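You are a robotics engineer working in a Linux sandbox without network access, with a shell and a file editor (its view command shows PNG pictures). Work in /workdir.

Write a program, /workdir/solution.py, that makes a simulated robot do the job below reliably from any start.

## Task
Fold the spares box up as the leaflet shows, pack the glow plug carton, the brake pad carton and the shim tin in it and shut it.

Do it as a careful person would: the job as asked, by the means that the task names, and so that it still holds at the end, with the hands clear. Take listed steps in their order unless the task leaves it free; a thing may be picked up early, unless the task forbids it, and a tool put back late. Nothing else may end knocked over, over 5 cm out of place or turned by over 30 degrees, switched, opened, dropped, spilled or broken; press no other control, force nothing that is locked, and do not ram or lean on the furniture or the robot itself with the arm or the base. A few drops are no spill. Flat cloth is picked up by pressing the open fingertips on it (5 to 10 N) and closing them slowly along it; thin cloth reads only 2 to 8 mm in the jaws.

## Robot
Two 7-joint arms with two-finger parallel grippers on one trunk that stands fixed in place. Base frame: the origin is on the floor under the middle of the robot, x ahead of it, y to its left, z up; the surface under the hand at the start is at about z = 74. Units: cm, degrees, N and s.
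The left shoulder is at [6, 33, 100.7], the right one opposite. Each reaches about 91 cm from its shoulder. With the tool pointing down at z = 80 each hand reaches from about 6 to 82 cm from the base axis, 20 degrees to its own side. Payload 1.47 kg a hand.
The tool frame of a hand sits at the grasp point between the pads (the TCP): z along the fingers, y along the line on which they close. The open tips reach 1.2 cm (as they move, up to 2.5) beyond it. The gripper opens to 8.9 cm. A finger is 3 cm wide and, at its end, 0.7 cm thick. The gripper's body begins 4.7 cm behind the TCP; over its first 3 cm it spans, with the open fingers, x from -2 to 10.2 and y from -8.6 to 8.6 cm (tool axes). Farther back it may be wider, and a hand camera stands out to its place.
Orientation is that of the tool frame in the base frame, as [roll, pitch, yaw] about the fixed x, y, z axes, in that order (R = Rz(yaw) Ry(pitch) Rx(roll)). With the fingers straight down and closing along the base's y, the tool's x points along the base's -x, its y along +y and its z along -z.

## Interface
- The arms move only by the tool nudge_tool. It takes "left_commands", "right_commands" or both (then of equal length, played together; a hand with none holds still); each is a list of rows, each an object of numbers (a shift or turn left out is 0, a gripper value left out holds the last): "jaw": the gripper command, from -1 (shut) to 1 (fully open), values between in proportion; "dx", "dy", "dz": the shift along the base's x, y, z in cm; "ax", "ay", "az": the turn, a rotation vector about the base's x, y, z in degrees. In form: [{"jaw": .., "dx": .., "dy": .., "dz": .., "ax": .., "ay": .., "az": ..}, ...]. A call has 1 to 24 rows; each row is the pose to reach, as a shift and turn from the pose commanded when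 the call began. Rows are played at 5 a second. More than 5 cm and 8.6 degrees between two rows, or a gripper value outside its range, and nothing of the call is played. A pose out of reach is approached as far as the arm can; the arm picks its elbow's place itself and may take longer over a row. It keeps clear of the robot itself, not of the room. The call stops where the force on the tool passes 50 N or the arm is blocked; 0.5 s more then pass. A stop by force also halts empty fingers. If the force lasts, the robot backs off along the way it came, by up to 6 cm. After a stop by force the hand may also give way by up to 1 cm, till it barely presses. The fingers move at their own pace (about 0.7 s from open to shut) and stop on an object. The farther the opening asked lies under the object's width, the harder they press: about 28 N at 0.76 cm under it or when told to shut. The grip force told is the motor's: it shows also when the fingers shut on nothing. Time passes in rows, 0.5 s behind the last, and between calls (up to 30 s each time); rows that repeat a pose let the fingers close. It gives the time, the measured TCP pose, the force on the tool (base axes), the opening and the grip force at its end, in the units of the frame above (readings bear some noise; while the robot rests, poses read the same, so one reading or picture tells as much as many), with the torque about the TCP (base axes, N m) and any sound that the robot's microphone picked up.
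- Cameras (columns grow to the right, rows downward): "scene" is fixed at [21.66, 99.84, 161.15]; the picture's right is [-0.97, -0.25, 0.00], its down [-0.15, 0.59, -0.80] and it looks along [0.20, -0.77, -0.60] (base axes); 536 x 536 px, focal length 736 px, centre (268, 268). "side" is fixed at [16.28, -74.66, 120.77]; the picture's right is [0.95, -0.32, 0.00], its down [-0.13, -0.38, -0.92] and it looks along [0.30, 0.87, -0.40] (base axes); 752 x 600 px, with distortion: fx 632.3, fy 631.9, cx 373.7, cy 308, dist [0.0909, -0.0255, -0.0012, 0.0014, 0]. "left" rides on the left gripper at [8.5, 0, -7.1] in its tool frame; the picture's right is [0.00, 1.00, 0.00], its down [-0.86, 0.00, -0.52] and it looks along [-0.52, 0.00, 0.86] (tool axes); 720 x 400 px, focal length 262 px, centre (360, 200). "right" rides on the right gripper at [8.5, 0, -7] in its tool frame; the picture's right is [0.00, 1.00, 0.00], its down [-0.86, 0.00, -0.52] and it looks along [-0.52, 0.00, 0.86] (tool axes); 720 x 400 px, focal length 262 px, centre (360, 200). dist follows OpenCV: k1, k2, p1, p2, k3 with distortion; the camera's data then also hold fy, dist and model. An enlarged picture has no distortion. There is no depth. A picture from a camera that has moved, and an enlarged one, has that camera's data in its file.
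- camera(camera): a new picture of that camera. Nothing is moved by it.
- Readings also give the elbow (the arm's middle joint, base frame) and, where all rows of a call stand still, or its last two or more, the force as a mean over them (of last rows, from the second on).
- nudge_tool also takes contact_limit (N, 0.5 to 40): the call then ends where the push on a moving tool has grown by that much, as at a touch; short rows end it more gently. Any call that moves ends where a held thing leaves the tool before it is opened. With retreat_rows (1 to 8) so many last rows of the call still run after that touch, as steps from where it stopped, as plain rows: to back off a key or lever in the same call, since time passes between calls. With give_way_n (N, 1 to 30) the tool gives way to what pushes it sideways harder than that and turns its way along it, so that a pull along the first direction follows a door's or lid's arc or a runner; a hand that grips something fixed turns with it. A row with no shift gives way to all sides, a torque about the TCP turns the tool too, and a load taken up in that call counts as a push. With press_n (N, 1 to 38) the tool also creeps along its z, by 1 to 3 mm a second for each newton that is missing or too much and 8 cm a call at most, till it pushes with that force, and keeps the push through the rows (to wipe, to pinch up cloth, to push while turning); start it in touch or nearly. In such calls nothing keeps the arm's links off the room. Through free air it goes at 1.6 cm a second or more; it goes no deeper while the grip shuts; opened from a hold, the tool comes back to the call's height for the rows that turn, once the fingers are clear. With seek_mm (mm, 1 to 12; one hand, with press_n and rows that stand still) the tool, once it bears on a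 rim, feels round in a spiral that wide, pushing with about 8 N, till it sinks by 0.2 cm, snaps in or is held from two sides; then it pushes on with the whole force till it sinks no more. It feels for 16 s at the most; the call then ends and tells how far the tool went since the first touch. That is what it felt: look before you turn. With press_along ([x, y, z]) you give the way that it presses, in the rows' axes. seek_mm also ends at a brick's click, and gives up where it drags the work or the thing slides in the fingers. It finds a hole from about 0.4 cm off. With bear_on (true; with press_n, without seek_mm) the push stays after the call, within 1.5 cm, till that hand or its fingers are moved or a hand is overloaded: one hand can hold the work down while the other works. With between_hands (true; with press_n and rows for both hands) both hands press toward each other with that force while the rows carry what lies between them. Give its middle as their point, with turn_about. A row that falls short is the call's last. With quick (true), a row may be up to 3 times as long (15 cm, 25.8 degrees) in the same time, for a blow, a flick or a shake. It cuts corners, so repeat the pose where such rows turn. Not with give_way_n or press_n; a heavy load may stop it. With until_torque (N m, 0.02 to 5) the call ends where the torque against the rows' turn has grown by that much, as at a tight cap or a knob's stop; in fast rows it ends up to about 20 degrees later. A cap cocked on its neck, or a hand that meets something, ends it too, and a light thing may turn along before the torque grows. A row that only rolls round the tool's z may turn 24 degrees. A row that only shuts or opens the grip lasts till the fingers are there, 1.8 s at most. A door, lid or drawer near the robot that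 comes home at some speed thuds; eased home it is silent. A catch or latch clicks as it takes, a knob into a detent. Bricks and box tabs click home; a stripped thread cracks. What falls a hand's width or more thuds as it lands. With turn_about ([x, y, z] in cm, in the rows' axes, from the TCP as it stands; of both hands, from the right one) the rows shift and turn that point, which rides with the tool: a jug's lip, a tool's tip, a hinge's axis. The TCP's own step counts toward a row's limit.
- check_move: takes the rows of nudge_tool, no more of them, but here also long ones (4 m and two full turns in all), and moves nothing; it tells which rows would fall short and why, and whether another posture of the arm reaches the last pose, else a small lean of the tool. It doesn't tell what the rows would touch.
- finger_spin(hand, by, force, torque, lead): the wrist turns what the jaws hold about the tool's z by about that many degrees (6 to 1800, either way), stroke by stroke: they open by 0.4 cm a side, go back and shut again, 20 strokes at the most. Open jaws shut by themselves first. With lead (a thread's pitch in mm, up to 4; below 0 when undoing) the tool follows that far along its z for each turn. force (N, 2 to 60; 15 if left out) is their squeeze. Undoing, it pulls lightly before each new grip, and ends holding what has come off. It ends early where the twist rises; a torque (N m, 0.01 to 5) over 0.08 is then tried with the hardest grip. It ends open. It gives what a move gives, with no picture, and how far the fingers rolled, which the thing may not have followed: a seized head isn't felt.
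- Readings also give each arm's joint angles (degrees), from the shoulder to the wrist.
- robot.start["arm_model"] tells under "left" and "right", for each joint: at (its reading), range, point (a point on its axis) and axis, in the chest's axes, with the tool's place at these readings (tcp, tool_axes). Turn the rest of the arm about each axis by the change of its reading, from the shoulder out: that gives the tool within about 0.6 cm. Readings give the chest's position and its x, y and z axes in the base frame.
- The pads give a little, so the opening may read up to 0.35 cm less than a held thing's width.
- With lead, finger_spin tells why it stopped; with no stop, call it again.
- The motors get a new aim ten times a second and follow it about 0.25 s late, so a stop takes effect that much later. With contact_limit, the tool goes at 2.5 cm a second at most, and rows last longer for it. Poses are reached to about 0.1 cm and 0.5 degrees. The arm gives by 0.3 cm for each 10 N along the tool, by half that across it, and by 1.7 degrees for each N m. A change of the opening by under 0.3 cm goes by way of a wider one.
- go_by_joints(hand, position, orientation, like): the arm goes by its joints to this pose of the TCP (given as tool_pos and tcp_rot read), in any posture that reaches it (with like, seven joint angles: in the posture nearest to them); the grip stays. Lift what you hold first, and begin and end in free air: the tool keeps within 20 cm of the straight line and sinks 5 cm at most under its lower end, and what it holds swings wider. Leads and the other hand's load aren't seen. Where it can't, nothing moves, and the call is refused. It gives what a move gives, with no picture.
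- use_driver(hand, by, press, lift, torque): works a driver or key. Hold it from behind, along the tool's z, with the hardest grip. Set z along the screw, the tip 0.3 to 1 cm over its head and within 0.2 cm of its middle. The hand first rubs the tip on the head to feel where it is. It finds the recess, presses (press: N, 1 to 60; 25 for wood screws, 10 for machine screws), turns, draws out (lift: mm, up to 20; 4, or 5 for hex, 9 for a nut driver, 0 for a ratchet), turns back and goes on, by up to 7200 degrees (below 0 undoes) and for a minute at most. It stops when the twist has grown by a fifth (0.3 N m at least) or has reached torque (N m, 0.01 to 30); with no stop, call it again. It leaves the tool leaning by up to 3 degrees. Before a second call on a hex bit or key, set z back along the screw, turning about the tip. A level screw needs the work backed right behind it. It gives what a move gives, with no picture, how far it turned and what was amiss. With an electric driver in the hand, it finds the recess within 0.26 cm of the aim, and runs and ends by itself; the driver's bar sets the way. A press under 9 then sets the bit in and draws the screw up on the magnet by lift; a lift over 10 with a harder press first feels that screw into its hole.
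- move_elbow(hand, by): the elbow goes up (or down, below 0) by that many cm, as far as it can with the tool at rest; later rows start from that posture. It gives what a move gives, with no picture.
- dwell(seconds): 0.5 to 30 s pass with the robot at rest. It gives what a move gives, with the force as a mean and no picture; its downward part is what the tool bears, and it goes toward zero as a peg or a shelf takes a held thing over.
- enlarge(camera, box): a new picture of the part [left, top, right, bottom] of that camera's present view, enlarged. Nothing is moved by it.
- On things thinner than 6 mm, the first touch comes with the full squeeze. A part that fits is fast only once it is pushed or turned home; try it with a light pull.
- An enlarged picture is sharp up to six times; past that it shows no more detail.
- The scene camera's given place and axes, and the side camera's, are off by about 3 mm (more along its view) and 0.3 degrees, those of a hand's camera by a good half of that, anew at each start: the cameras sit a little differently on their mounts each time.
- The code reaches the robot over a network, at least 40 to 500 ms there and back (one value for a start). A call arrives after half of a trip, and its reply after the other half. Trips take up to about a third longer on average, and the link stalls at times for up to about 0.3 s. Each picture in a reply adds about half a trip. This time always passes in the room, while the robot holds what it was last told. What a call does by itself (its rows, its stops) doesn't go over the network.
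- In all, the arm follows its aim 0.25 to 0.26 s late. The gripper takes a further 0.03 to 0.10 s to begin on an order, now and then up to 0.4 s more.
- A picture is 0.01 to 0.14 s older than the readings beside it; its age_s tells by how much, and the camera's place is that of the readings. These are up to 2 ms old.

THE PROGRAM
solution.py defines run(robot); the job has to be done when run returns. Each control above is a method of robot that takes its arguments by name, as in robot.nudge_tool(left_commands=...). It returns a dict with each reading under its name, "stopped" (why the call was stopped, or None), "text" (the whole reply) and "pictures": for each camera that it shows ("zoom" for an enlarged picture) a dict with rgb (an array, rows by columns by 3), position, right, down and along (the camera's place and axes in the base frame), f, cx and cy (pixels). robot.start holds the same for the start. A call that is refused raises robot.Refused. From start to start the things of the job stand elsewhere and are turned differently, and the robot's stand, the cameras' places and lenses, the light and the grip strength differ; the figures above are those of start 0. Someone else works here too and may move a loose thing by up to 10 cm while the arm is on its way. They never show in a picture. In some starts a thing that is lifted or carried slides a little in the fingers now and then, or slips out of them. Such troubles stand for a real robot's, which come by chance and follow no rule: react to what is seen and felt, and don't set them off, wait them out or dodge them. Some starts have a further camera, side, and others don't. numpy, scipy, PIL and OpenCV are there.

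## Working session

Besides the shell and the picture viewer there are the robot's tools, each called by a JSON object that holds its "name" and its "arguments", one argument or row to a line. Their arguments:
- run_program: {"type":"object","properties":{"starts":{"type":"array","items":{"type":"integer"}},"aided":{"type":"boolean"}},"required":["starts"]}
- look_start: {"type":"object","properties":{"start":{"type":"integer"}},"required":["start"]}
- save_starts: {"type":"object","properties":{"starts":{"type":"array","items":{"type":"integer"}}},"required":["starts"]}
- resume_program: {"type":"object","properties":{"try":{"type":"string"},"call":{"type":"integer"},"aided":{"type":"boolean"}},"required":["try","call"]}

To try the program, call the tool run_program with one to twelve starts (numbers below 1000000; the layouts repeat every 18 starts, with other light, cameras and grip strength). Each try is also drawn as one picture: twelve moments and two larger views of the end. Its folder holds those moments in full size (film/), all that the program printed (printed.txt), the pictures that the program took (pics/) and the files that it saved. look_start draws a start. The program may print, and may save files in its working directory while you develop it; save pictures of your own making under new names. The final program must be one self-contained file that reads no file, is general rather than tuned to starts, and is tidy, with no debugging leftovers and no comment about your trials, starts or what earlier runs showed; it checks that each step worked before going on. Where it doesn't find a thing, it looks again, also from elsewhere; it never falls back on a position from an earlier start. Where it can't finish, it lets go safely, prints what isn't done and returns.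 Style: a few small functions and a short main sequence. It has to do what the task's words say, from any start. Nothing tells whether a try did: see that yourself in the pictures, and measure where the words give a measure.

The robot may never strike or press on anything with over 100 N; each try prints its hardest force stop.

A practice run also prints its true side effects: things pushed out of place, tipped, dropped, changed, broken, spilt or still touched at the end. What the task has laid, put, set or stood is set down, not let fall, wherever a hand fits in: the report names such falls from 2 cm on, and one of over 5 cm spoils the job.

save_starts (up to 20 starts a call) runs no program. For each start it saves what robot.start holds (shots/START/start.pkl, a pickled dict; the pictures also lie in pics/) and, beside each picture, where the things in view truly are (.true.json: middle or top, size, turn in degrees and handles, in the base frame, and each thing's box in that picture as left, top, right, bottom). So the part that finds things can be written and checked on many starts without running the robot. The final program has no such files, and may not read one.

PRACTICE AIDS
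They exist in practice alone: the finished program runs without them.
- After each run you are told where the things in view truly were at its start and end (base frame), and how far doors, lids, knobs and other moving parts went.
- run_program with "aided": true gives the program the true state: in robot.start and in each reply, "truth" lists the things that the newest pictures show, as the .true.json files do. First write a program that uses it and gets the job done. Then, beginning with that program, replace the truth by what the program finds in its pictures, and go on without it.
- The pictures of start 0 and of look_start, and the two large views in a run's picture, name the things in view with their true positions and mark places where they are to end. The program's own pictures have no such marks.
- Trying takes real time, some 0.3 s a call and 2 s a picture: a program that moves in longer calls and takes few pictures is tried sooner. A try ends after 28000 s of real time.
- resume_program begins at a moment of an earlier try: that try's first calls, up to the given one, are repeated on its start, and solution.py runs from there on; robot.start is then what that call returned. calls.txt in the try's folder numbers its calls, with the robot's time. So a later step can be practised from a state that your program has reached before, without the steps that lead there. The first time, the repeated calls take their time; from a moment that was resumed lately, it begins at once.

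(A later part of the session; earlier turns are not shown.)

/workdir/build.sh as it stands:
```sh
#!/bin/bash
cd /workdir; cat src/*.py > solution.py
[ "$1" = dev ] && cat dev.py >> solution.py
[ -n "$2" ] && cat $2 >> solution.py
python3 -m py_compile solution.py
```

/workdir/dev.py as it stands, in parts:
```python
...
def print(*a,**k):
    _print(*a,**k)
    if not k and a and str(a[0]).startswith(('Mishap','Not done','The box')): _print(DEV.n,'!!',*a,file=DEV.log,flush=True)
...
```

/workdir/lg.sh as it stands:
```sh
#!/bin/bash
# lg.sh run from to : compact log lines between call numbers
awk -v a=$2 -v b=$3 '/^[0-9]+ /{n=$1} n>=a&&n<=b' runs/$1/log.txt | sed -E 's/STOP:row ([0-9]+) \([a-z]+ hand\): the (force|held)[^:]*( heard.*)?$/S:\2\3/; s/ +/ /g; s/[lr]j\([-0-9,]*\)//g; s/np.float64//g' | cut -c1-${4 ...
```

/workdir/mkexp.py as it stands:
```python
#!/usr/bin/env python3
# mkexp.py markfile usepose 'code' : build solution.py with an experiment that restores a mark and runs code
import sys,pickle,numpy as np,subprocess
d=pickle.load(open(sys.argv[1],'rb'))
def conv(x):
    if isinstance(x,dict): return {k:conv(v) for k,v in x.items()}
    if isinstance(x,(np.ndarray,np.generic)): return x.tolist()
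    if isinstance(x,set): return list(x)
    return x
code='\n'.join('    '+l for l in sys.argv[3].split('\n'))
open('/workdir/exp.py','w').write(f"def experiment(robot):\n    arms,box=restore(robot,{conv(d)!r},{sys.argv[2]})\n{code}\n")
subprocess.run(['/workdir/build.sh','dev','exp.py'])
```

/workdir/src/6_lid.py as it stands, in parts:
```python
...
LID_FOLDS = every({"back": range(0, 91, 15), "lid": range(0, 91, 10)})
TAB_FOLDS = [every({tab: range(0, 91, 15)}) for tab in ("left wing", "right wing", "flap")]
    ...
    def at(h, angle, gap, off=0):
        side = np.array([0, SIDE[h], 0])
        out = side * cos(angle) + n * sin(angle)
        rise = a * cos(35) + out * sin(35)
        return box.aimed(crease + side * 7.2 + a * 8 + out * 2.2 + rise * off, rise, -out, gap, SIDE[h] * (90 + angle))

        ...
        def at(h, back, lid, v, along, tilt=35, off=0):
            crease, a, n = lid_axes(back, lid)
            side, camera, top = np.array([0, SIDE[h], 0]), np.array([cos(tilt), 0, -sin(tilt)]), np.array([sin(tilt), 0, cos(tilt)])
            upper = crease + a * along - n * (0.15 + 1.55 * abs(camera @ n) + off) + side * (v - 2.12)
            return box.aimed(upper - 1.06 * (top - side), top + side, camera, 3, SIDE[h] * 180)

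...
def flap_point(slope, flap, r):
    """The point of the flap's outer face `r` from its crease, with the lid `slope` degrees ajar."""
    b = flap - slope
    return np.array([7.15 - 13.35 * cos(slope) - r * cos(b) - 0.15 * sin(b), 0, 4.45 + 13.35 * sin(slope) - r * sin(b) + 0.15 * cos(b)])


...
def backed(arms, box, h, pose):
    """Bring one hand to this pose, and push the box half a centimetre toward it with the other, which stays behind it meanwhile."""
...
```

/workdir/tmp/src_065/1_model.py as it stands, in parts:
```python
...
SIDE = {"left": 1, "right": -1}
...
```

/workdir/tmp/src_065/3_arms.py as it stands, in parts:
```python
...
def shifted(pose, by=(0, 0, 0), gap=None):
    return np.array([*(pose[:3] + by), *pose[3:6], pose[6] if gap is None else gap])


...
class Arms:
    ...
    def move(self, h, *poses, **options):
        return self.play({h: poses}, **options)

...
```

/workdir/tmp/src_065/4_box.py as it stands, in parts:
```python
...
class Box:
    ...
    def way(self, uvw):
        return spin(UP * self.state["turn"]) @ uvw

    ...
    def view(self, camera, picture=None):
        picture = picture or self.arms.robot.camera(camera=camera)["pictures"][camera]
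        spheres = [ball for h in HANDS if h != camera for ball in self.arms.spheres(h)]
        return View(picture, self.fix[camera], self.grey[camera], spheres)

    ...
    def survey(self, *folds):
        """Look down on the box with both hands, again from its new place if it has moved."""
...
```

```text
truly, at the start (base frame, cm): spares box middle [35.7, 14.0, 74.1], turned -96.0 degrees; glow plug carton middle [31.9, 30.1, 74.9], turned 97.0 degrees; spares box inside top [35.9, 13.9, 74.3], turned -96.0 degrees; brake pad carton middle [56.6, 28.6, 74.9], turned 116.0 degrees; shim tin middle [41.3, -12.0, 74.9], turned -27.0 degrees; spares box right lid wing middle [53.0, 3.2, 74.1], turned to 0.0 degrees (shut 90.0, open 0.0); spares box right back ear middle [43.9, 3.2, 74.1], turned to 0.0 degrees (shut 90.0, open 0.0); spares box lid middle [53.7, 12.0, 74.1], turned to -0.0 degrees (shut 90.0, open 0.0); spares box back wall middle [45.0, 13.0, 74.1], turned to -0.0 degrees (shut 90.0, open 0.0); spares box right side middle [34.6, 4.2, 74.1], turned to 0.0 degrees (shut 90.0, open 0.0); spares box lid flap middle [62.0, 11.2, 74.1], turned to 0.0 degrees (shut 90.0, open 0.0); spares box left lid wing middle [54.9, 20.8, 74.1], turned to 0.0 degrees (shut 90.0, open 0.0); spares box left back ear middle [45.9, 22.7, 74.1], turned to 0.0 degrees (shut 90.0, open 0.0); spares box right front ear middle [25.2, 5.2, 74.1], turned to -0.0 degrees (shut 90.0, open 0.0); spares box left side middle [36.7, 23.7, 74.1], turned to 0.0 degrees (shut 90.0, open 0.0); spares box front wall middle [26.4, 15.0, 74.1], turned to -0.0 degrees (shut 90.0, open 0.0)
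truly, at the end (base frame, cm): spares box middle [46.0, 3.0, 74.1], turned -92.0 degrees; glow plug carton middle [44.0, -0.9, 75.2], turned -3.0 degrees; spares box inside top [46.2, 3.0, 74.3], turned -92.0 degrees; brake pad carton middle [44.3, 7.3, 75.2], turned 178.0 degrees; shim tin middle [49.3, 3.1, 75.2], turned -15.0 degrees; sealed bearing middle [56.5, -38.0, 74.4], turned -90.0 degrees; sealed bearing middle [56.5, -32.0, 74.4], turned -90.0 degrees; sealed bearing middle [62.5, -38.0, 74.4], turned -90.0 degrees; sealed bearing middle [62.5, -32.0, 74.4], turned -90.0 degrees; spares box left side middle [46.3, 10.7, 76.3], turned to 89.2 degrees (shut 90.0, open 0.0); spares box left lid wing middle [46.6, 10.3, 76.8], turned to 87.3 degrees (shut 90.0, open 0.0); spares box left front ear middle [39.4, 8.3, 76.3], turned to 89.5 degrees (shut 90.0, open 0.0); spares box wall top middle [39.2, 3.3, 78.5], turned to 89.7 degrees (shut 90.0, open 0.0); geared output shaft middle [71.0, -37.5, 77.3], turned -90.0 degrees; input shaft middle [71.0, -30.5, 78.3], turned -90.0 degrees; spares box left back ear middle [53.0, 8.0, 76.3], turned to 90.8 degrees (shut 90.0, open 0.0)
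truly, parts that move: spares box right lid wing turns from 90 (shut) to 0 (open) degrees: 0 at the start, 0 to 95.1 on the way, 87.3 at the end; spares box right back ear turns from 90 (shut) to 0 (open) degrees: 0 at the start, -24.2 to 161.4 on the way, 89.6 at the end; spares box lid turns from 90 (shut) to 0 (open) degrees: -0 at the start, -0.4 to 90.9 on the way, 90.9 at the end; spares box back wall turns from 90 (shut) to 0 (open) degrees: -0 at the start, -0.9 to 90.6 on the way, 89.4 at the end; spares box right side turns from 90 (shut) to 0 (open) degrees: 0 at the start, 0 to 144.6 on the way, 89.2 at the end; spares box lid flap turns from 90 (shut) to 0 (open) degrees: 0 at the start, 0 to 105.8 on the way, 88.2 at the end; spares box left lid wing turns from 90 (shut) to 0 (open) degrees: 0 at the start, -0.4 to 95.5 on the way, 87.3 at the end; spares box left back ear turns from 90 (shut) to 0 (open) degrees: 0 at the start, -25.1 to 163.9 on the way, 90.8 at the end
The box is packed and shut.
END real 953s RS=89 RF=89 RB=90 LS=89 LF=89 LB=92 FW=90 WT=89 IW=91 BW=90 LID=91 RW=86 LW=86 FL=89

start 1074: the program ran to its end; ended at 600 s after 292 calls; force stops 0; side effects: none; picture: runs/067_start1074/film.png
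truly, at the start (base frame, cm): spares box middle [37.6, 3.3, 74.1], turned -121.0 degrees; glow plug carton middle [28.0, 22.4, 74.9], turned 103.0 degrees; spares box inside top [37.7, 3.2, 74.3], turned -121.0 degrees; brake pad carton middle [45.5, 21.5, 74.9], turned 108.0 degrees; shim tin middle [35.3, -18.1, 74.9], turned 146.0 degrees; spares box right lid wing middle [48.8, -13.7, 74.1], turned to 0.0 degrees (shut 90.0, open 0.0); spares box right back ear middle [40.5, -9.8, 74.1], turned to 0.0 degrees (shut 90.0, open 0.0); spares box lid middle [53.1, -6.0, 74.1], turned to 0.0 degrees (shut 90.0, open 0.0); spares box back wall middle [45.6, -1.5, 74.1], turned to -0.0 degrees (shut 90.0, open 0.0); spares box right side middle [32.5, -5.1, 74.1], turned to 0.0 degrees (shut 90.0, open 0.0); spares box lid flap middle [60.3, -10.3, 74.1], turned to 0.0 degrees (shut 90.0, open 0.0); spares box left front ear middle [34.4, 16.6, 74.1], turned to -0.0 degrees (shut 90.0, open 0.0); spares box left side middle [42.6, 11.8, 74.1], turned to 0.0 degrees (shut 90.0, open 0.0); spares box left lid wing middle [57.9, 1.4, 74.1], turned to 0.0 degrees (shut 90.0, open 0.0); spares box left back ear middle [50.6, 7.0, 74.1], turned to 0.0 degrees (shut 90.0, open 0.0); spares box right front ear middle [24.4, -0.2, 74.1], turned to -0.0 degrees (shut 90.0, open 0.0)
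truly, at the end (base frame, cm): spares box middle [46.0, 2.9, 74.1], turned -89.0 degrees; glow plug carton middle [44.4, -1.3, 75.2], turned 1.0 degrees; spares box inside top [46.2, 2.9, 74.3], turned -89.0 degrees; brake pad carton middle [44.5, 6.8, 75.2], turned 1.0 degrees; shim tin middle [49.3, 3.1, 75.2], turned 162.0 degrees; sealed bearing middle [51.5, -37.0, 74.4], turned -90.0 degrees; sealed bearing middle [51.5, -43.0, 74.4], turned -90.0 degrees; sealed bearing middle [57.5, -37.0, 74.4], turned -90.0 degrees; sealed bearing middle [57.5, -43.0, 74.4], turned -90.0 degrees; input shaft middle [66.0, -35.5, 78.3], turned -90.0 degrees; geared output shaft middle [66.0, -42.5, 77.3], turned -90.0 degrees; spares box left side middle [46.0, 10.6, 76.3], turned to 89.1 degrees (shut 90.0, open 0.0); spares box left lid wing middle [46.3, 10.2, 76.8], turned to 87.3 degrees (shut 90.0, open 0.0); spares box left front ear middle [39.1, 7.8, 76.3], turned to 89.5 degrees (shut 90.0, open 0.0); spares box wall top middle [39.2, 2.8, 78.5], turned to 89.3 degrees (shut 90.0, open 0.0); spares box left back ear middle [52.8, 8.2, 76.3], turned to 89.5 degrees (shut 90.0, open 0.0)
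truly, parts that move: spares box right lid wing turns from 90 (shut) to 0 (open) degrees: 0 at the start, -0.2 to 97.4 on the way, 87.3 at the end; spares box right back ear turns from 90 (shut) to 0 (open) degrees: 0 at the start, -24.5 to 162.5 on the way, 89.5 at the end; spares box lid turns from 90 (shut) to 0 (open) degrees: 0 at the start, -0.2 to 91.1 on the way, 91.1 at the end; spares box back wall turns from 90 (shut) to 0 (open) degrees: -0 at the start, -0.8 to 90.6 on the way, 89.1 at the end; spares box right side turns from 90 (shut) to 0 (open) degrees: 0 at the start, 0 to 144.7 on the way, 89.1 at the end; spares box lid flap turns from 90 (shut) to 0 (open) degrees: 0 at the start, 0 to 103.6 on the way, 88.5 at the end; spares box left front ear turns from 90 (shut) to 0 (open) degrees: -0 at the start, -27.9 to 160.7 on the way, 89.5 at the end; spares box left side turns from 90 (shut) to 0 (open) degrees: 0 at the start, 0 to 146.4 on the way, 89.1 at the end
Mishap: a place is out of reach
The box is packed and shut.
END real 920s RS=88 RF=91 RB=90 LS=89 LF=90 LB=90 WT=89 IW=91 FW=91 BW=89 LID=91 LW=87 RW=87 FL=89

start 1079: the program ran to its end; ended at 651 s after 276 calls; force stops 0; side effects: none; picture: runs/067_start1079/film.png
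truly, at the start (base frame, cm): spares box middle [53.9, -4.4, 74.1], turned -43.0 degrees; glow plug carton middle [39.6, 10.8, 74.9], turned 172.0 degrees; spares box inside top [54.0, -4.2, 74.3], turned -43.0 degrees; brake pad carton middle [45.8, 17.5, 74.9], turned 50.0 degrees; shim tin middle [79.5, -11.9, 74.9], turned 71.0 degrees; spares box inner wall middle [44.2, -14.8, 74.1], turned to 0.0 degrees (shut 90.0, open 0.0); spares box wall top middle [45.8, -13.0, 74.1], turned to -0.0 degrees (shut 90.0, open 0.0); spares box front wall middle [47.5, -11.2, 74.1], turned to -0.0 degrees (shut 90.0, open 0.0); spares box left back ear middle [53.1, 9.1, 74.1], turned to 0.0 degrees (shut 90.0, open 0.0); spares box right front ear middle [54.6, -18.0, 74.1], turned to -0.0 degrees (shut 90.0, open 0.0); spares box left front ear middle [40.2, -4.6, 74.1], turned to -0.0 degrees (shut 90.0, open 0.0); spares box left side middle [46.7, 2.3, 74.1], turned to 0.0 degrees (shut 90.0, open 0.0); spares box left lid wing middle [60.0, 15.1, 74.1], turned to 0.0 degrees (shut 90.0, open 0.0); spares box right side middle [61.1, -11.1, 74.1], turned to 0.0 degrees (shut 90.0, open 0.0); spares box back wall middle [60.3, 2.5, 74.1], turned to -0.0 degrees (shut 90.0, open 0.0); spares box lid middle [66.3, 8.9, 74.1], turned to 0.0 degrees (shut 90.0, open 0.0)
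truly, at the end (base frame, cm): spares box middle [45.9, 0.8, 74.1], turned -88.0 degrees; glow plug carton middle [44.4, -3.3, 75.2], turned -179.0 degrees; spares box inside top [46.0, 0.8, 74.3], turned -88.0 degrees; brake pad carton middle [44.2, 4.7, 75.2], turned 2.0 degrees; shim tin middle [49.4, 1.5, 75.2], turned 148.0 degrees; spares box left side middle [45.6, 8.5, 76.3], turned to 89.2 degrees (shut 90.0, open 0.0); spares box left lid wing middle [45.9, 8.1, 76.8], turned to 87.3 degrees (shut 90.0, open 0.0); spares box left front ear middle [38.9, 5.6, 76.3], turned to 89.5 degrees (shut 90.0, open 0.0); spares box right side middle [46.1, -6.9, 76.3], turned to 89.2 degrees (shut 90.0, open 0.0); spares box right lid wing middle [46.4, -6.4, 76.8], turned to 87.3 degrees (shut 90.0, open 0.0); spares box right front ear middle [39.2, -4.3, 76.3], turned to 89.5 degrees (shut 90.0, open 0.0)
truly, parts that move: spares box inner wall turns from 90 (shut) to 0 (open) degrees: 0 at the start, 0 to 107.4 on the way, 89.5 at the end; spares box wall top turns from 90 (shut) to 0 (open) degrees: -0 at the start, -0 to 98.9 on the way, 89.8 at the end; spares box front wall turns from 90 (shut) to 0 (open) degrees: -0 at the start, -0.2 to 90.8 on the way, 89.3 at the end; spares box left back ear turns from 90 (shut) to 0 (open) degrees: 0 at the start, -28 to 160.2 on the way, 89.5 at the end; spares box right front ear turns from 90 (shut) to 0 (open) degrees: -0 at the start, -26.5 to 161.9 on the way, 89.5 at the end; spares box left front ear turns from 90 (shut) to 0 (open) degrees: -0 at the start, -28.1 to 162.5 on the way, 89.5 at the end; spares box left side turns from 90 (shut) to 0 (open) degrees: 0 at the start, 0 to 146.6 on the way, 89.2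 at the end; spares box left lid wing turns from 90 (shut) to 0 (open) degrees: 0 at the start, 0 to 87.3 on the way, 87.3 at the end
The box is packed and shut.
END real 917s LS=88 LF=90 LB=89 RS=88 RF=90 RB=92 WT=90 IW=90 FW=90 BW=89 LID=91 LW=87 RW=87 FL=89
```

```bash
cd /workdir && cp -r src tmp/src_067; for s in 1051 1063 1074; do echo "### $s"; a=$(grep -m1 '^== lower_lid' runs/067_start$s/log.txt | sed -E 's/.*call ([0-9]+).*/\1/'); ./lg.sh 067_start$s $((a+12)) $((a+ (s==1063?48:s==1074?19:26) )) 210 | grep -v -E "^[0-9]+ (shut|rest|attempt)"; done; grep -h "short by" runs/067_*/log.txt | sed -E 's/.*(row [0-9]+: the)/\1/' | cut -c1-200; grep -h "^== crease_flap" runs/067_*/log.txt | wc -l
```

```text
### 1051
237 LOOK20 err(0.21,-0.00,0.4) BW=92/91 LID=56/58 LW=90/86 RW=90/86 FL=5/-0 agree [1.0, 0.98] 0.6s
== crease_flap ['right', (32.13150866552319)] call 237 t=535.5
238 backed l(10.4,0.5,9.2)w0.02 r(-11.0,0.1,12.8)w0.00 
239 backed l(10.2,0.6,2.0) 
240 backed l(8.3,0.6,2.1) box(38.9, 0.2, -4.0, 0) 
241 crease_flap r(-7.5,-0.1,13.0) LID=57 S:force
242 crease_flap r(-7.1,0.0,8.1)F(-2,0,3) LID=72 FL=31 
243 crease_flap r(-6.1,0.0,7.1) LID=78 FL=23 
244 crease_flap r(-12.1,-0.0,10.1) 
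245 backed l(10.3,0.7,8.9) 
248 LOOK21 err(-0.11,0.10,-0.2) BW=87/90 LID=80/78 LW=90/87 RW=90/87 FL=25/22 agree [1.0, 1.0] 0.9s
== crease_flap ['right', (12.582264661616378)] call 248 t=560.6
249 backed l(10.3,0.6,8.9)w0.00 r(-13.3,-0.1,7.5)w0.00 
250 backed l(10.1,0.6,2.3) 
### 1063
263 LOOK23 err(0.15,0.03,-0.3) BW=92/91 LID=56/58 LW=91/87 RW=90/87 FL=3/-0 agree [0.96, 0.99] 0.5s
== crease_flap ['right', (31.977135097354655)] call 263 t=570.7
264 backed l(10.6,0.7,9.0)w0.00 r(-10.9,0.0,12.7)w0.01 
265 backed l(9.8,0.5,2.2) 
266 backed l(8.1,0.6,2.2) box(38.8, 3.7, -6.0, 0) 
267 crease_flap r(-7.7,0.0,13.1) box(39.0, 3.8, -6.0, 0) S:force
268 crease_flap l(8.9,0.7,2.2)F(4,1,-1) r(-7.4,-0.0,8.0)F(-3,1,2) LID=70 FL=43 
269 crease_flap r(-6.3,-0.0,7.1)F(-2,1,1) LID=78 FL=25 
270 crease_flap r(-12.3,-0.1,9.9) 
271 backed l(10.1,0.7,9.0) 
274 LOOK24 err(-0.22,0.12,0.3) BW=87/90 LID=81/78 LW=90/87 RW=90/87 FL=26/24 agree [1.0, 1.0] 0.5s
== tuck_flap ['right', (12.3924970724336)] call 274 t=594.4
275 backed l(10.7,0.7,9.0)w0.00 r(-8.1,0.1,10.3)w4.74 
276 backed l(9.9,0.5,2.3) 
277 backed l(8.0,0.5,2.4) box(38.0, 3.8, -5.0, 0) 
278 tuck_flap r(-3.6,-0.1,8.8) LID=81 
279 tuck_flap r(-4.4,-0.1,8.0)w2.67 
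280 tuck_flap r(-5.3,-0.1,5.0)F(1,1,2) LID=87 FL=15 box(37.8, 3.8, -5.0, 0) 
281 tuck_flap r(-5.3,-0.3,9.9) FL=17 
282 backed l(9.7,0.5,9.0) 
285 LOOK25 err(-0.18,0.06,-0.1) BW=86/90 LID=90/87 LW=90/87 RW=91/87 FL=20/17 agree [1.0, 1.0] 0.7s
285 !! Mishap: a wing or the flap is outside
286 let_go l(4.5,10.9,27.4) 
287 let_go r(4.4,-10.9,27.4) 
292 LOOK26 err(-0.13,-0.00,-0.5) BW=87/90 LID=89/87 LW=90/87 RW=90/87 FL=20/17 agree [1.0, 0.99] 0.6s
292 !! Mishap: a wing or the flap is outside
293 let_go l(3.8,11.1,27.4) 
294 let_go r(4.0,-10.9,27.3) 
### 1074
239 LOOK20 err(0.16,-0.04,0.2) BW=92/91 LID=56/57 LW=90/87 RW=90/87 FL=4/-0 agree [1.0, 0.99] 0.6s
== crease_flap ['right', (32.66480528971091)] call 239 t=491.9
240 backed l(10.2,0.5,8.9)w0.00 r(-10.9,0.1,13.1)w0.01 
241 backed l(10.2,0.5,2.3) 
242 backed l(8.3,0.7,2.3) box(37.3, 2.7, -2.0, 0) 
243 crease_flap r(-8.4,-0.1,13.0) right hand out of reach, approached as far as the arm can: row 10 (row 10: the arm would meet the other arm; short by 0.4 cm and 0.0 degrees) [[-99, -29, 128, 127, 66, 43, -109
243 !! Mishap: a place is out of reach
244 let_go l(8.7,3.3,9.8) 
245 let_go r(-7.2,-0.1,17.5) 
196 pack l(-20.3,20.4,26.8) r(-1.4,-4.0,17.5)    right hand out of reach, approached as far as the arm can: row 3 (row 3: joint 6 at its end (1 is at the shoulder); short by 1.1 cm and 0.0 degrees) lj
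row 10: the arm would meet the other arm; short by 0.4 cm and 0.0 degrees) [[-99, -29, 128, 127, 66, 43, -109], [-28, 36, 88, 123, -24, 65, -14]]
14
```

```bash
cd /workdir && cat > tmp/flapstat.py <<'E'
import sys,glob,re
for d in sorted(glob.glob(sys.argv[1])):
    L=open(d+'/log.txt').read().split('\n')
    for i,l in enumerate(L):
        if l.startswith('== crease_flap'):
            look=re.search(r'err\(([-\d.]+),.*BW=(\S+) LID=(\S+)',L[i-1]); h=l.split("'")[1][0]
            if not look: continue
            def g(l):
                m=re.search(h+r'\(([-\d.]+),[-\d.]+,([-\d.]+)\)(F\([-\d,]+\))?',l); b=re.search(r'box\(([\d.]+)',l)
                return (f'{m[1]},{m[2]}{m[3] or ""}' if m else '-')+' '+' '.join(re.findall(r'(?:LID|FL)=\d+',l)).replace('ID','').replace('FL','F')+(' b'+b[1] if b else '')+(' S' if 'STOP' in l else '')
            print(d[5:8]+d[-4:],h,look[1],look[2],look[3],'|',g(L[i+3]).split('b')[-1],'|',g(L[i+4]),'|',g(L[i+5]),'|',g(L[i+6])); break
E
python3 tmp/flapstat.py 'runs/06[457]_*'
```

```text
0641027 r 0.22 92/91 55/57 | 37.8 | -8.2,13.2  S | -7.6,8.5F(-3,-1,2) F=78 b38.0 | -6.4,7.4F(-2,1,1) F=100
0641029 l 0.21 92/91 55/57 | 39.1 | -8.4,13.0F(-0,-0,2)  S | -7.9,8.6F(-3,0,0) F=74 | -6.5,7.2F(-2,-0,1) L=56 F=100
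0641031 l 0.19 93/91 55/57 | 35.2 | -8.3,13.1  S | -7.7,8.4F(-3,0,-1) F=78 b35.4 | -6.6,7.2F(-3,-0,2) F=98
0641034 r 0.53 96/91 51/58 | -  | -7.6,13.0 L=56 S | -7.2,8.2F(-3,-1,2) L=63 F=72 b40.3 | -6.2,7.3F(-4,-1,2) F=104
0641035 l 0.10 92/91 56/58 | 39.2 | -8.3,13.1F(-1,-1,1)  S | -7.6,8.3F(-3,-0,1) F=78 b39.4 | -6.4,7.1F(-3,1,2) F=99
0641037 r -0.04 89/91 59/57 | 34.8 | -8.7,13.1  | -  | - 
0641038 r 0.28 92/91 56/58 | 34.7 | -7.8,12.8  S | -7.6,8.1F(-3,-1,2) L=64 F=65 b35.0 | -6.6,7.2F(-5,0,2) F=96
0641039 l 0.13 92/91 55/58 | 40.0 | -8.4,13.0  S | -7.8,8.7F(-2,1,0) F=75 b40.2 | -6.6,7.1F(-3,-0,2) F=98
0641040 l 0.26 93/91 53/55 | 36.9 | -7.6,13.6  S | -7.3,8.6F(-4,-1,3) L=62 F=71 b37.3 | -6.5,7.8F(-3,-0,2) F=99
0641041 l -0.10 88/91 60/57 | 37.2 | -8.4,13.0  S | -7.8,8.5F(-3,0,2) F=74 | -6.5,7.3F(-2,-1,1) F=98
0641043 l -0.10 88/91 60/58 | 39.3 | -8.5,12.8  b39.5 S | -8.0,8.4F(-3,0,1) F=72 | -6.7,7.0F(-3,0,1) F=97
0651042 l 0.31 92/91 55/56 | 38.7 | -8.2,13.2  S | -7.7,8.5F(-4,-1,1) F=74 b38.9 | -6.5,7.4F(-2,-0,1) F=98
0651044 l 0.19 92/91 56/58 | 39.3 | -8.7,12.7  S | -7.8,8.5F(-3,1,1) L=56 F=77 b39.6 | -6.5,7.2F(-2,-0,1) F=100
0651045 r -0.14 88/91 62/60 | 39.4 | -7.8,12.7  S | -7.5,7.8F(-3,-1,1) L=67 F=66 b39.6 | -6.5,6.9F(-5,1,2) F=98
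0651046 l -0.30 87/91 61/58 | 38.4 | -8.4,12.8  S | -7.8,8.2F(-3,1,0) F=75 | -6.5,7.0F(-2,0,0) F=99
0651048 r 0.12 92/91 56/58 | 39.2 | -8.4,12.9  S | -7.7,8.3F(-2,0,1) F=79 | -6.6,7.2F(-2,-0,1) F=100
0651050 r 0.25 93/91 55/58 | 37.1 | -8.5,12.7  S | -8.0,8.1F(-2,-0,2) F=70 b37.4 | -6.7,6.9F(-3,1,1) F=97
0651054 l 0.20 92/91 57/59 | 38.4 | -8.5,12.7  S | -7.9,8.3F(-4,1,1) F=75 | -6.5,7.0F(-3,0,0) F=100
0651055 r -0.34 86/91 61/57 | 36.5 | -8.3,13.0  S | -8.1,13.0F(-6,-1,4)  b36.7 | - 
0651056 r 0.38 94/91 52/56 | 36.9 | -7.4,13.3  S | -7.3,8.6F(-3,-1,1) L=61 F=70 b37.1 | -6.3,7.8F(-4,0,4) F=99
0651058 r 0.35 94/91 53/58 | -  | -7.7,13.0  S | -7.3,8.3F(-4,-0,2) L=64 F=68 | -6.4,7.4F(-4,-0,3) F=97 b37.9
0651060 l 0.23 92/91 55/56 | 38.7 | -8.1,13.3  S | -7.7,8.7F(-3,-0,1) F=74 b38.9 | -6.5,7.6F(-3,-0,2) F=97
0671047 l 0.10 92/91 57/58 | 38.7 | -8.4,12.7  S | -7.8,8.3F(-3,1,1) F=74 b38.9 | -6.5,7.1F(-3,-0,1) F=98
0671049 r -0.06 87/91 62/60 | 37.9 | -7.7,12.5  S | -7.3,7.6F(-4,-1,2) L=67 F=67 b38.1 | -6.3,6.8F(-4,0,2) F=101
0671051 r 0.21 92/91 56/58 | 38.9 | -7.5,13.0 L=57 S | -7.1,8.1F(-2,0,3) L=72 F=31 | -6.1,7.1 L=78 F=23
0671052 r 0.41 96/91 52/58 | -  | -7.6,13.0  S | -7.3,8.1F(-3,0,2) L=67 F=57 b39.3 | -6.5,7.2F(-6,-0,3) L=68 F=87 b39.5
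0671053 r -0.15 88/91 59/57 | 38.1 | -8.3,13.2  S | -7.7,9.0F(-3,1,1) F=76 b38.1 | -6.4,7.5F(-3,0,1) L=55 F=99
0671057 l -0.11 89/91 59/58 | 38.8 | -7.5,13.0  S | -7.2,8.0F(-3,1,2) L=65 F=69 b39.1 | -6.2,7.2F(-4,1,3) F=101
0671059 l 0.28 93/91 54/57 | 39.3 | -8.3,13.0  S | -7.8,8.5F(-3,0,1) F=74 b39.5 | -6.5,7.3F(-2,2,1) F=99
0671063 r 0.15 92/91 56/58 | 38.8 | -7.7,13.1  b39.0 S | -7.4,8.0F(-3,1,2) L=70 F=43 | -6.3,7.1F(-2,1,1) L=78 F=25
0671072 l -0.02 88/91 60/58 | 38.6 | -7.6,12.9  b38.8 S | -7.3,7.9F(-3,0,2) L=65 F=69 b38.9 | -6.3,7.2F(-3,-0,2) F=99
0671073 r 0.00 89/91 59/58 | 37.6 | -8.5,12.7  S | -7.8,8.7F(-2,-0,2) L=57 F=72 b37.9 | -6.5,7.2F(-3,-0,1) F=97 b37.7
0671074 r 0.16 92/91 56/57 | 37.3 | -8.4,13.0  | -  | - 
0671079 r 0.02 87/91 61/59 | 39.3 | -8.6,12.6  b39.5 S | -8.0,8.4F(-2,-0,1) F=73 | -6.6,7.0F(-2,1,1) F=100
```

```bash
cd /workdir && cat > tmp/e1.txt <<'E'
box.survey(LID_FOLDS,*TAB_FOLDS)
h="right"; slope=180-box.state["back"]-box.state["lid"]; push=PUSH
def on_edge(sunk, flap, lean, push): return box.at(flap_point(slope - sunk, flap, 3.55) + (push, 0, 0), SIDE[h] * 90, (lean, 0), off=(0.65, 0, 0.9))
with backed(arms, box, h, on_edge(0, 0, 15, -3)):
    arms.move(h,on_edge(0,0,15,-1),step=1)
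    for p in np.arange(-0.6,push+0.01,0.25): arms.move(h,on_edge(0,0,15,p)); box.view("left")
    for st in ((1, 12, 15), (2, 25, 15), (2, 45, 10), (2, 70, 0), (2, 90, -5)): arms.move(h,on_edge(*st,push),step=0.3); box.view("right")
    arms.move(h, shifted(arms.pose[h], box.way((-3, 0, 0.5))), shifted(arms.pose[h], box.way((-6, 0, 3))), step=1)
box.survey(LID_FOLDS,*TAB_FOLDS)
E
./mkexp.py runs/067_start1051/mark237_crease_flap.pkl True "$(sed s/PUSH/0.9/ tmp/e1.txt)"
```

```text
(no output)
```

{"name": "resume_program", "arguments": {
  "try": "067_start1051",
  "call": 237,
  "aided": true
}}

```text
start 1051: the program ran to its end; ended at 576 s after 36 calls; force stops 0; side effects: none; picture: runs/068_start1051/film.png
truly, at the start (base frame, cm): spares box middle [42.6, -8.4, 74.1], turned -106.0 degrees; glow plug carton middle [41.4, 12.8, 74.9], turned -34.0 degrees; spares box inside top [42.8, -8.4, 74.3], turned -106.0 degrees; brake pad carton middle [24.2, 13.1, 74.9], turned 51.0 degrees; shim tin middle [43.2, -28.2, 74.9], turned -26.0 degrees; spares box left side middle [45.3, 1.1, 74.1], turned to 0.0 degrees (shut 90.0, open 0.0); spares box left front ear middle [36.1, 3.7, 74.1], turned to -0.0 degrees (shut 90.0, open 0.0); spares box left back ear middle [54.2, -1.5, 74.1], turned to 0.0 degrees (shut 90.0, open 0.0); spares box left lid wing middle [62.7, -4.9, 74.1], turned to 0.0 degrees (shut 90.0, open 0.0); spares box right side middle [39.9, -17.8, 74.1], turned to 0.0 degrees (shut 90.0, open 0.0); spares box right back ear middle [48.8, -20.3, 74.1], turned to 0.0 degrees (shut 90.0, open 0.0); spares box front wall middle [33.6, -5.8, 74.1], turned to -0.0 degrees (shut 90.0, open 0.0); spares box back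 wall middle [51.6, -10.9, 74.1], turned to -0.0 degrees (shut 90.0, open 0.0); spares box right front ear middle [30.8, -15.2, 74.1], turned to -0.0 degrees (shut 90.0, open 0.0); spares box wall top middle [31.2, -5.1, 74.1], turned to -0.0 degrees (shut 90.0, open 0.0); spares box inner wall middle [28.9, -4.5, 74.1], turned to 0.0 degrees (shut 90.0, open 0.0)
truly, at the end (base frame, cm): spares box middle [38.4, 0.2, 74.1], turned -94.0 degrees; glow plug carton middle [36.4, -3.7, 75.2], turned -5.0 degrees; spares box inside top [38.6, 0.1, 74.3], turned -94.0 degrees; brake pad carton middle [37.3, 4.4, 75.2], turned -4.0 degrees; shim tin middle [41.8, 0.1, 75.2], turned -20.0 degrees; spares box left lid wing middle [38.9, 7.4, 78.3], turned to 86.8 degrees (shut 90.0, open 0.0); spares box right lid wing middle [37.9, -7.1, 78.3], turned to 86.8 degrees (shut 90.0, open 0.0); spares box lid middle [39.0, 0.1, 79.8], turned to 77.5 degrees (shut 90.0, open 0.0); spares box left side middle [39.0, 7.8, 76.3], turned to 88.8 degrees (shut 90.0, open 0.0); spares box right side middle [37.8, -7.5, 76.3], turned to 88.8 degrees (shut 90.0, open 0.0); spares box left back ear middle [45.6, 4.9, 76.3], turned to 90.0 degrees (shut 90.0, open 0.0); spares box right back ear middle [44.8, -5.6, 76.3], turned to 90.0 degrees (shut 90.0, open 0.0); spares box lid flap middle [30.8, 0.7, 80.9], turned to 22.4 degrees (shut 90.0, open 0.0); spares box back wall middle [45.5, -0.4, 76.3], turned to 90.5 degrees (shut 90.0, open 0.0); spares box wall top middle [31.6, 0.7, 78.5], turned to 85.5 degrees (shut 90.0, open 0.0); spares box left front ear middle [31.9, 5.6, 76.4], turned to 89.5 degrees (shut 90.0, open 0.0)
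truly, parts that move: spares box left side turns from 90 (shut) to 0 (open) degrees: 0 at the start, 0 to 144.3 on the way, 88.8 at the end; spares box left front ear turns from 90 (shut) to 0 (open) degrees: -0 at the start, -23.4 to 164.6 on the way, 89.5 at the end; spares box left back ear turns from 90 (shut) to 0 (open) degrees: 0 at the start, -23.4 to 163 on the way, 90 at the end; spares box left lid wing turns from 90 (shut) to 0 (open) degrees: 0 at the start, 0 to 100.3 on the way, 86.8 at the end; spares box right side turns from 90 (shut) to 0 (open) degrees: 0 at the start, 0 to 145.5 on the way, 88.8 at the end; spares box right back ear turns from 90 (shut) to 0 (open) degrees: 0 at the start, -26.5 to 161.6 on the way, 90 at the end; spares box front wall turns from 90 (shut) to 0 (open) degrees: -0 at the start, -0.3 to 90.7 on the way, 89.3 at the end; spares box back wall turns from 90 (shut) to 0 (open) degrees: -0 at the start, -0.8 to 90.6 on the way, 90.5 at the end
END real 61s LS=89 RS=89 LF=90 LB=90 RB=90 WT=86 BW=91 LID=78 LW=86 RW=86 RF=90 FW=89 IW=94 FL=22
```

```bash
cd /workdir && ./lg.sh 068_start1051 0 50 130
```

```text
1 experiment l(4.1,10.4,26.6) r(3.9,-10.5,26.5) RF=90  
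3 LOOK1 err(-0.06,0.06,0.6) BW=88/91 LID=60/58 LW=90/86 RW=90/86 FL=3/-0 agree [1.0, 1.0] 0.6s
4 backed l(10.6,0.6,9.0)w0.00 r(-10.9,0.0,12.8)w0.00 FW=89 IW=94 
5 backed l(10.0,0.6,2.2) 
6 backed l(8.1,0.6,2.2) box(38.4, 0.2, -5.0, 0) 
7 experiment r(-9.0,-0.1,12.8) 
8 experiment r(-8.5,0.0,12.9) 
10 experiment r(-8.3,-0.0,12.9) 
12 experiment r(-8.1,-0.0,12.9) 
14 experiment r(-7.8,-0.0,12.9) 
16 experiment l(8.7,0.6,2.2)F(3,-0,-1) r(-7.7,-0.1,13.0)F(-4,-1,3) 
18 experiment l(8.8,0.7,2.2)F(5,1,-1) r(-7.5,0.0,13.0)F(-7,0,4) box(38.6, 0.3, -4.0, 0) 
20 experiment l(8.9,0.7,2.2)F(7,1,-2) r(-7.4,0.0,13.0)F(-8,-2,6) 
22 experiment l(9.0,0.7,2.2)F(8,0,-2) r(-7.9,0.1,12.1)F(-8,-0,7) LID=60 FL=8 
24 experiment l(9.1,0.7,2.2)F(9,1,-3) r(-8.3,0.1,11.1)F(-10,-1,7) BW=89 LID=64 FL=11 box(38.8, 0.3, -4.0, 0) 
26 experiment l(9.2,0.8,2.2)F(11,2,-5) r(-8.3,0.0,9.6)F(-11,-1,4) FL=32 
28 experiment r(-7.0,-0.0,8.1) BW=91 LID=73 FL=27 box(38.4, 0.2, -4.0, 0) 
30 experiment r(-6.0,-0.1,7.2)F(-1,0,2) LID=78 FL=22 
32 experiment r(-11.9,-0.1,10.2) 
33 backed l(10.0,0.7,9.0) 
34 experiment l(4.0,10.5,26.4)w8.87 r(4.1,-10.6,26.5)w8.89  
36 LOOK2 err(-0.07,-0.03,-0.2) BW=87/90 LID=80/78 LW=90/87 RW=90/87 FL=24/22 agree [1.0, 1.0] 0.6s
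END real 61s LS=89 RS=89 LF=90 LB=90 RB=90 WT=86 BW=91 LID=78 LW=86 RW=86 RF=90 FW=89 IW=94 FL=22
```

```bash
cd /workdir && sed -i 's/for p in np.arange(-0.6,push+0.01,0.25)/for p in (push,)/' tmp/e1.txt && ./mkexp.py runs/067_start1051/mark237_crease_flap.pkl True "$(sed s/PUSH/0.4/ tmp/e1.txt)"
```

```text
(no output)
```

{"name": "resume_program", "arguments": {
  "try": "067_start1051",
  "call": 237,
  "aided": true
}}

```text
start 1051: the program ran to its end; ended at 567 s after 24 calls; force stops 0; side effects: none; picture: runs/069_start1051/film.png
truly, at the start (base frame, cm): spares box middle [42.6, -8.4, 74.1], turned -106.0 degrees; glow plug carton middle [41.4, 12.8, 74.9], turned -34.0 degrees; spares box inside top [42.8, -8.4, 74.3], turned -106.0 degrees; brake pad carton middle [24.2, 13.1, 74.9], turned 51.0 degrees; shim tin middle [43.2, -28.2, 74.9], turned -26.0 degrees; spares box left side middle [45.3, 1.1, 74.1], turned to 0.0 degrees (shut 90.0, open 0.0); spares box left front ear middle [36.1, 3.7, 74.1], turned to -0.0 degrees (shut 90.0, open 0.0); spares box left back ear middle [54.2, -1.5, 74.1], turned to 0.0 degrees (shut 90.0, open 0.0); spares box left lid wing middle [62.7, -4.9, 74.1], turned to 0.0 degrees (shut 90.0, open 0.0); spares box right side middle [39.9, -17.8, 74.1], turned to 0.0 degrees (shut 90.0, open 0.0); spares box right back ear middle [48.8, -20.3, 74.1], turned to 0.0 degrees (shut 90.0, open 0.0); spares box front wall middle [33.6, -5.8, 74.1], turned to -0.0 degrees (shut 90.0, open 0.0); spares box back wall middle [51.6, -10.9, 74.1], turned to -0.0 degrees (shut 90.0, open 0.0); spares box right front ear middle [30.8, -15.2, 74.1], turned to -0.0 degrees (shut 90.0, open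 0.0); spares box wall top middle [31.2, -5.1, 74.1], turned to -0.0 degrees (shut 90.0, open 0.0); spares box inner wall middle [28.9, -4.5, 74.1], turned to 0.0 degrees (shut 90.0, open 0.0)
truly, at the end (base frame, cm): spares box middle [38.1, 0.2, 74.1], turned -94.0 degrees; glow plug carton middle [36.2, -3.7, 75.2], turned -4.0 degrees; brake pad carton middle [37.0, 4.4, 75.2], turned -4.0 degrees; spares box right lid wing middle [38.2, -7.2, 81.0], turned to 86.1 degrees (shut 90.0, open 0.0); spares box left lid wing middle [39.2, 7.4, 81.0], turned to 86.1 degrees (shut 90.0, open 0.0); spares box lid flap middle [32.8, 0.5, 85.4], turned to 52.6 degrees (shut 90.0, open 0.0); spares box lid middle [39.9, 0.1, 82.2], turned to 56.6 degrees (shut 90.0, open 0.0); spares box right side middle [37.6, -7.5, 76.3], turned to 88.8 degrees (shut 90.0, open 0.0); spares box left side middle [38.6, 7.9, 76.3], turned to 88.8 degrees (shut 90.0, open 0.0); spares box back wall middle [45.3, -0.3, 76.3], turned to 89.1 degrees (shut 90.0, open 0.0); spares box wall top middle [31.3, 0.6, 78.5], turned to 85.5 degrees (shut 90.0, open 0.0); spares box inner wall middle [31.7, 0.6, 76.4], turned to 93.5 degrees (shut 90.0, open 0.0); spares box front wall middle [31.0, 0.7, 76.3], turned to 89.3 degrees (shut 90.0, open 0.0)
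truly, parts that move: spares box left side turns from 90 (shut) to 0 (open) degrees: 0 at the start, 0 to 89.1 on the way, 88.8 at the end; spares box left front ear turns from 90 (shut) to 0 (open) degrees: -0 at the start, -0 to 89.5 on the way, 89.5 at the end; spares box left back ear turns from 90 (shut) to 0 (open) degrees: 0 at the start, 0 to 89.8 on the way, 89.7 at the end; spares box left lid wing turns from 90 (shut) to 0 (open) degrees: 0 at the start, 0 to 86.5 on the way, 86.1 at the end; spares box right side turns from 90 (shut) to 0 (open) degrees: 0 at the start, 0 to 89.1 on the way, 88.8 at the end; spares box right back ear turns from 90 (shut) to 0 (open) degrees: 0 at the start, 0 to 90.1 on the way, 90 at the end; spares box front wall turns from 90 (shut) to 0 (open) degrees: -0 at the start, -0 to 89.3 on the way, 89.3 at the end; spares box back wall turns from 90 (shut) to 0 (open) degrees: -0 at the start, -0 to 90.6 on the way, 89.1 at the end
END real 36s LS=89 RS=89 FW=89 WT=86 IW=94 BW=89 LID=57 LW=86 RW=86 RB=90 FL=53 LF=90 LB=90
```

```bash
cd /workdir && ./lg.sh 069_start1051 3 21 130;  ./mkexp.py runs/067_start1051/mark237_crease_flap.pkl True "$(sed s/PUSH/0.1/ tmp/e1.txt)"
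```

```text
3 LOOK1 err(-0.12,0.07,0.6) BW=87/91 LID=61/58 LW=90/86 RW=90/86 FL=3/-0 agree [1.0, 1.0] 0.6s
4 backed l(10.7,0.6,8.9)w0.01 r(-10.9,-0.0,12.7)w0.02 
5 backed l(9.8,0.5,2.3) 
6 backed l(8.0,0.5,2.3) box(38.3, 0.2, -4.0, 0) 
7 experiment r(-8.9,-0.0,12.8) 
8 experiment l(9.0,0.8,2.3)F(8,1,-4) r(-8.1,0.0,12.9)F(-8,-1,5) box(38.8, 0.3, -3.0, 0) 
10 experiment l(9.0,0.8,2.3)F(8,1,-2) r(-8.5,0.1,12.1)F(-8,-0,6) RB=90 FL=11 
12 experiment l(9.1,0.8,2.3)F(10,1,-2) r(-9.0,0.1,11.0)F(-12,-2,6) LF=90 LB=90 LID=63 FL=13 
14 experiment l(8.8,0.7,2.3)F(6,0,-3) r(-8.6,-0.0,9.5)F(-4,-0,1) LID=58 FL=56 box(38.5, 0.3, -4.0, 0) 
16 experiment l(8.6,0.6,2.3)F(2,0,-1) r(-7.6,0.1,8.1)F(-2,1,1) FL=83 box(38.3, 0.2, -4.0, 0) 
18 experiment l(8.6,0.6,2.3)F(3,0,-1) r(-6.5,0.0,7.2)F(-3,1,2) BW=89 FL=102 
20 experiment r(-12.5,-0.0,10.1) LID=57 FL=53 box(38.1, 0.2, -4.0, 0) 
21 backed l(9.9,0.6,9.0) 
```

{"name": "resume_program", "arguments": {
  "try": "067_start1051",
  "call": 237,
  "aided": true
}}

```text
start 1051: the program ran to its end; ended at 567 s after 24 calls; force stops 0; side effects: none; picture: runs/070_start1051/film.png
truly, at the start (base frame, cm): spares box middle [42.6, -8.4, 74.1], turned -106.0 degrees; glow plug carton middle [41.4, 12.8, 74.9], turned -34.0 degrees; spares box inside top [42.8, -8.4, 74.3], turned -106.0 degrees; brake pad carton middle [24.2, 13.1, 74.9], turned 51.0 degrees; shim tin middle [43.2, -28.2, 74.9], turned -26.0 degrees; spares box left side middle [45.3, 1.1, 74.1], turned to 0.0 degrees (shut 90.0, open 0.0); spares box left front ear middle [36.1, 3.7, 74.1], turned to -0.0 degrees (shut 90.0, open 0.0); spares box left back ear middle [54.2, -1.5, 74.1], turned to 0.0 degrees (shut 90.0, open 0.0); spares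 box left lid wing middle [62.7, -4.9, 74.1], turned to 0.0 degrees (shut 90.0, open 0.0); spares box right side middle [39.9, -17.8, 74.1], turned to 0.0 degrees (shut 90.0, open 0.0); spares box right back ear middle [48.8, -20.3, 74.1], turned to 0.0 degrees (shut 90.0, open 0.0); spares box front wall middle [33.6, -5.8, 74.1], turned to -0.0 degrees (shut 90.0, open 0.0); spares box back wall middle [51.6, -10.9, 74.1], turned to -0.0 degrees (shut 90.0, open 0.0); spares box right front ear middle [30.8, -15.2, 74.1], turned to -0.0 degrees (shut 90.0, open 0.0); spares box wall top middle [31.2, -5.1, 74.1], turned to -0.0 degrees (shut 90.0, open 0.0); spares box inner wall middle [28.9, -4.5, 74.1], turned to 0.0 degrees (shut 90.0, open 0.0)
truly, at the end (base frame, cm): spares box middle [38.2, 0.2, 74.1], turned -94.0 degrees; glow plug carton middle [36.2, -3.6, 75.2], turned -4.0 degrees; brake pad carton middle [37.1, 4.4, 75.2], turned -4.0 degrees; spares box left lid wing middle [39.2, 7.5, 80.8], turned to 86.2 degrees (shut 90.0, open 0.0); spares box right lid wing middle [38.2, -7.1, 80.8], turned to 86.1 degrees (shut 90.0, open 0.0); spares box lid flap middle [32.6, 0.6, 85.1], turned to 49.8 degrees (shut 90.0, open 0.0); spares box lid middle [39.8, 0.1, 82.0], turned to 58.7 degrees (shut 90.0, open 0.0); spares box left side middle [38.7, 7.9, 76.3], turned to 88.8 degrees (shut 90.0, open 0.0); spares box right side middle [37.7, -7.5, 76.3], turned to 88.8 degrees (shut 90.0, open 0.0); spares box back wall middle [45.4, -0.3, 76.3], turned to 88.9 degrees (shut 90.0, open 0.0); spares box wall top middle [31.4, 0.7, 78.5], turned to 85.5 degrees (shut 90.0, open 0.0); spares box inner wall middle [31.7, 0.7, 76.4], turned to 93.5 degrees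 (shut 90.0, open 0.0); spares box front wall middle [31.0, 0.7, 76.3], turned to 89.3 degrees (shut 90.0, open 0.0)
truly, parts that move: spares box left side turns from 90 (shut) to 0 (open) degrees: 0 at the start, 0 to 89.1 on the way, 88.8 at the end; spares box left front ear turns from 90 (shut) to 0 (open) degrees: -0 at the start, -0 to 89.5 on the way, 89.5 at the end; spares box left back ear turns from 90 (shut) to 0 (open) degrees: 0 at the start, 0 to 89.8 on the way, 89.7 at the end; spares box left lid wing turns from 90 (shut) to 0 (open) degrees: 0 at the start, 0 to 86.5 on the way, 86.2 at the end; spares box right side turns from 90 (shut) to 0 (open) degrees: 0 at the start, 0 to 89.1 on the way, 88.8 at the end; spares box right back ear turns from 90 (shut) to 0 (open) degrees: 0 at the start, 0 to 90 on the way, 90 at the end; spares box front wall turns from 90 (shut) to 0 (open) degrees: -0 at the start, -0 to 89.3 on the way, 89.3 at the end; spares box back wall turns from 90 (shut) to 0 (open) degrees: -0 at the start, -0 to 90.6 on the way, 88.9 at the end
END real 35s LS=89 RS=89 FW=89 WT=86 IW=94 BW=89 LID=59 LW=86 RW=86 RB=90 FL=50 LB=90 LF=90
```

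```bash
cd /workdir && ./lg.sh 070_start1051 3 21 130
```

```text
3 LOOK1 err(-0.10,0.03,0.5) BW=87/91 LID=61/58 LW=90/86 RW=90/86 FL=2/-0 agree [1.0, 1.0] 0.4s
4 backed l(10.6,0.6,9.0)w0.05 r(-11.1,-0.0,12.8)w0.00 
5 backed l(9.9,0.5,2.2) 
6 backed l(8.0,0.6,2.3) box(38.3, 0.2, -4.0, 0) 
7 experiment r(-8.9,-0.1,12.7) 
8 experiment l(8.9,0.7,2.3)F(5,0,-1) r(-8.2,-0.0,12.9)F(-7,-0,5) box(38.7, 0.3, -4.0, 0) 
10 experiment l(8.9,0.7,2.3)F(6,1,-1) r(-8.6,0.0,12.1)F(-7,0,5) RB=90 LID=60 FL=8 
12 experiment l(9.0,0.8,2.3)F(7,0,-1) r(-9.1,0.1,11.0)F(-8,-1,4) LB=90 LID=64 
14 experiment l(9.3,0.9,2.3)F(11,2,-3) r(-9.2,0.1,9.6)F(-12,-1,6) LF=90 LID=68 FL=15 box(39.1, 0.4, -3.0, 0) 
16 experiment l(8.8,0.7,2.3)F(3,0,-1) r(-7.8,-0.0,8.0)F(-2,-1,1) BW=89 LID=59 FL=78 box(38.5, 0.3, -4.0, 0) 
18 experiment l(8.7,0.6,2.3)F(3,0,-0) r(-6.8,-0.1,7.1)F(-2,1,1) FL=98 
20 experiment r(-12.8,-0.0,10.1) FL=50 box(38.2, 0.2, -4.0, 0) 
21 backed l(10.0,0.6,9.1) 
```

```bash
cd /workdir && cat > tmp/e2.txt <<'E'
box.survey(LID_FOLDS,*TAB_FOLDS)
h="right"; slope=180-box.state["back"]-box.state["lid"]; push=0.5
def on_edge(sunk, flap, lean, push): return box.at(flap_point(slope - sunk, flap, 3.55) + (push, 0, 0), SIDE[h] * 90, (lean, 0), off=(0.65, 0, off))
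off=2
with backed(arms, box, h, on_edge(0, 0, 15, -3)):
    for off in (2.2,1.8,1.5,1.2,1.0,0.8,1.4):
        arms.move(h,on_edge(0,0,15,-1.5),step=1); L('off',off)
        arms.move(h,on_edge(0,0,15,1),contact_limit=3,step=0.25); arms.unsure.add(h)
    arms.move(h,on_edge(0,0,15,push),step=0.3)
    for st in ((1, 12, 15), (2, 25, 15), (2, 45, 10), (2, 70, 0), (2, 90, -5)): arms.move(h,on_edge(*st,push),step=0.3); box.view("right")
    arms.move(h, shifted(arms.pose[h], box.way((-3, 0, 0.5))), shifted(arms.pose[h], box.way((-6, 0, 3))), step=1)
E
./mkexp.py runs/067_start1051/mark237_crease_flap.pkl True "$(cat tmp/e2.txt)"
```

```text
(no output)
```

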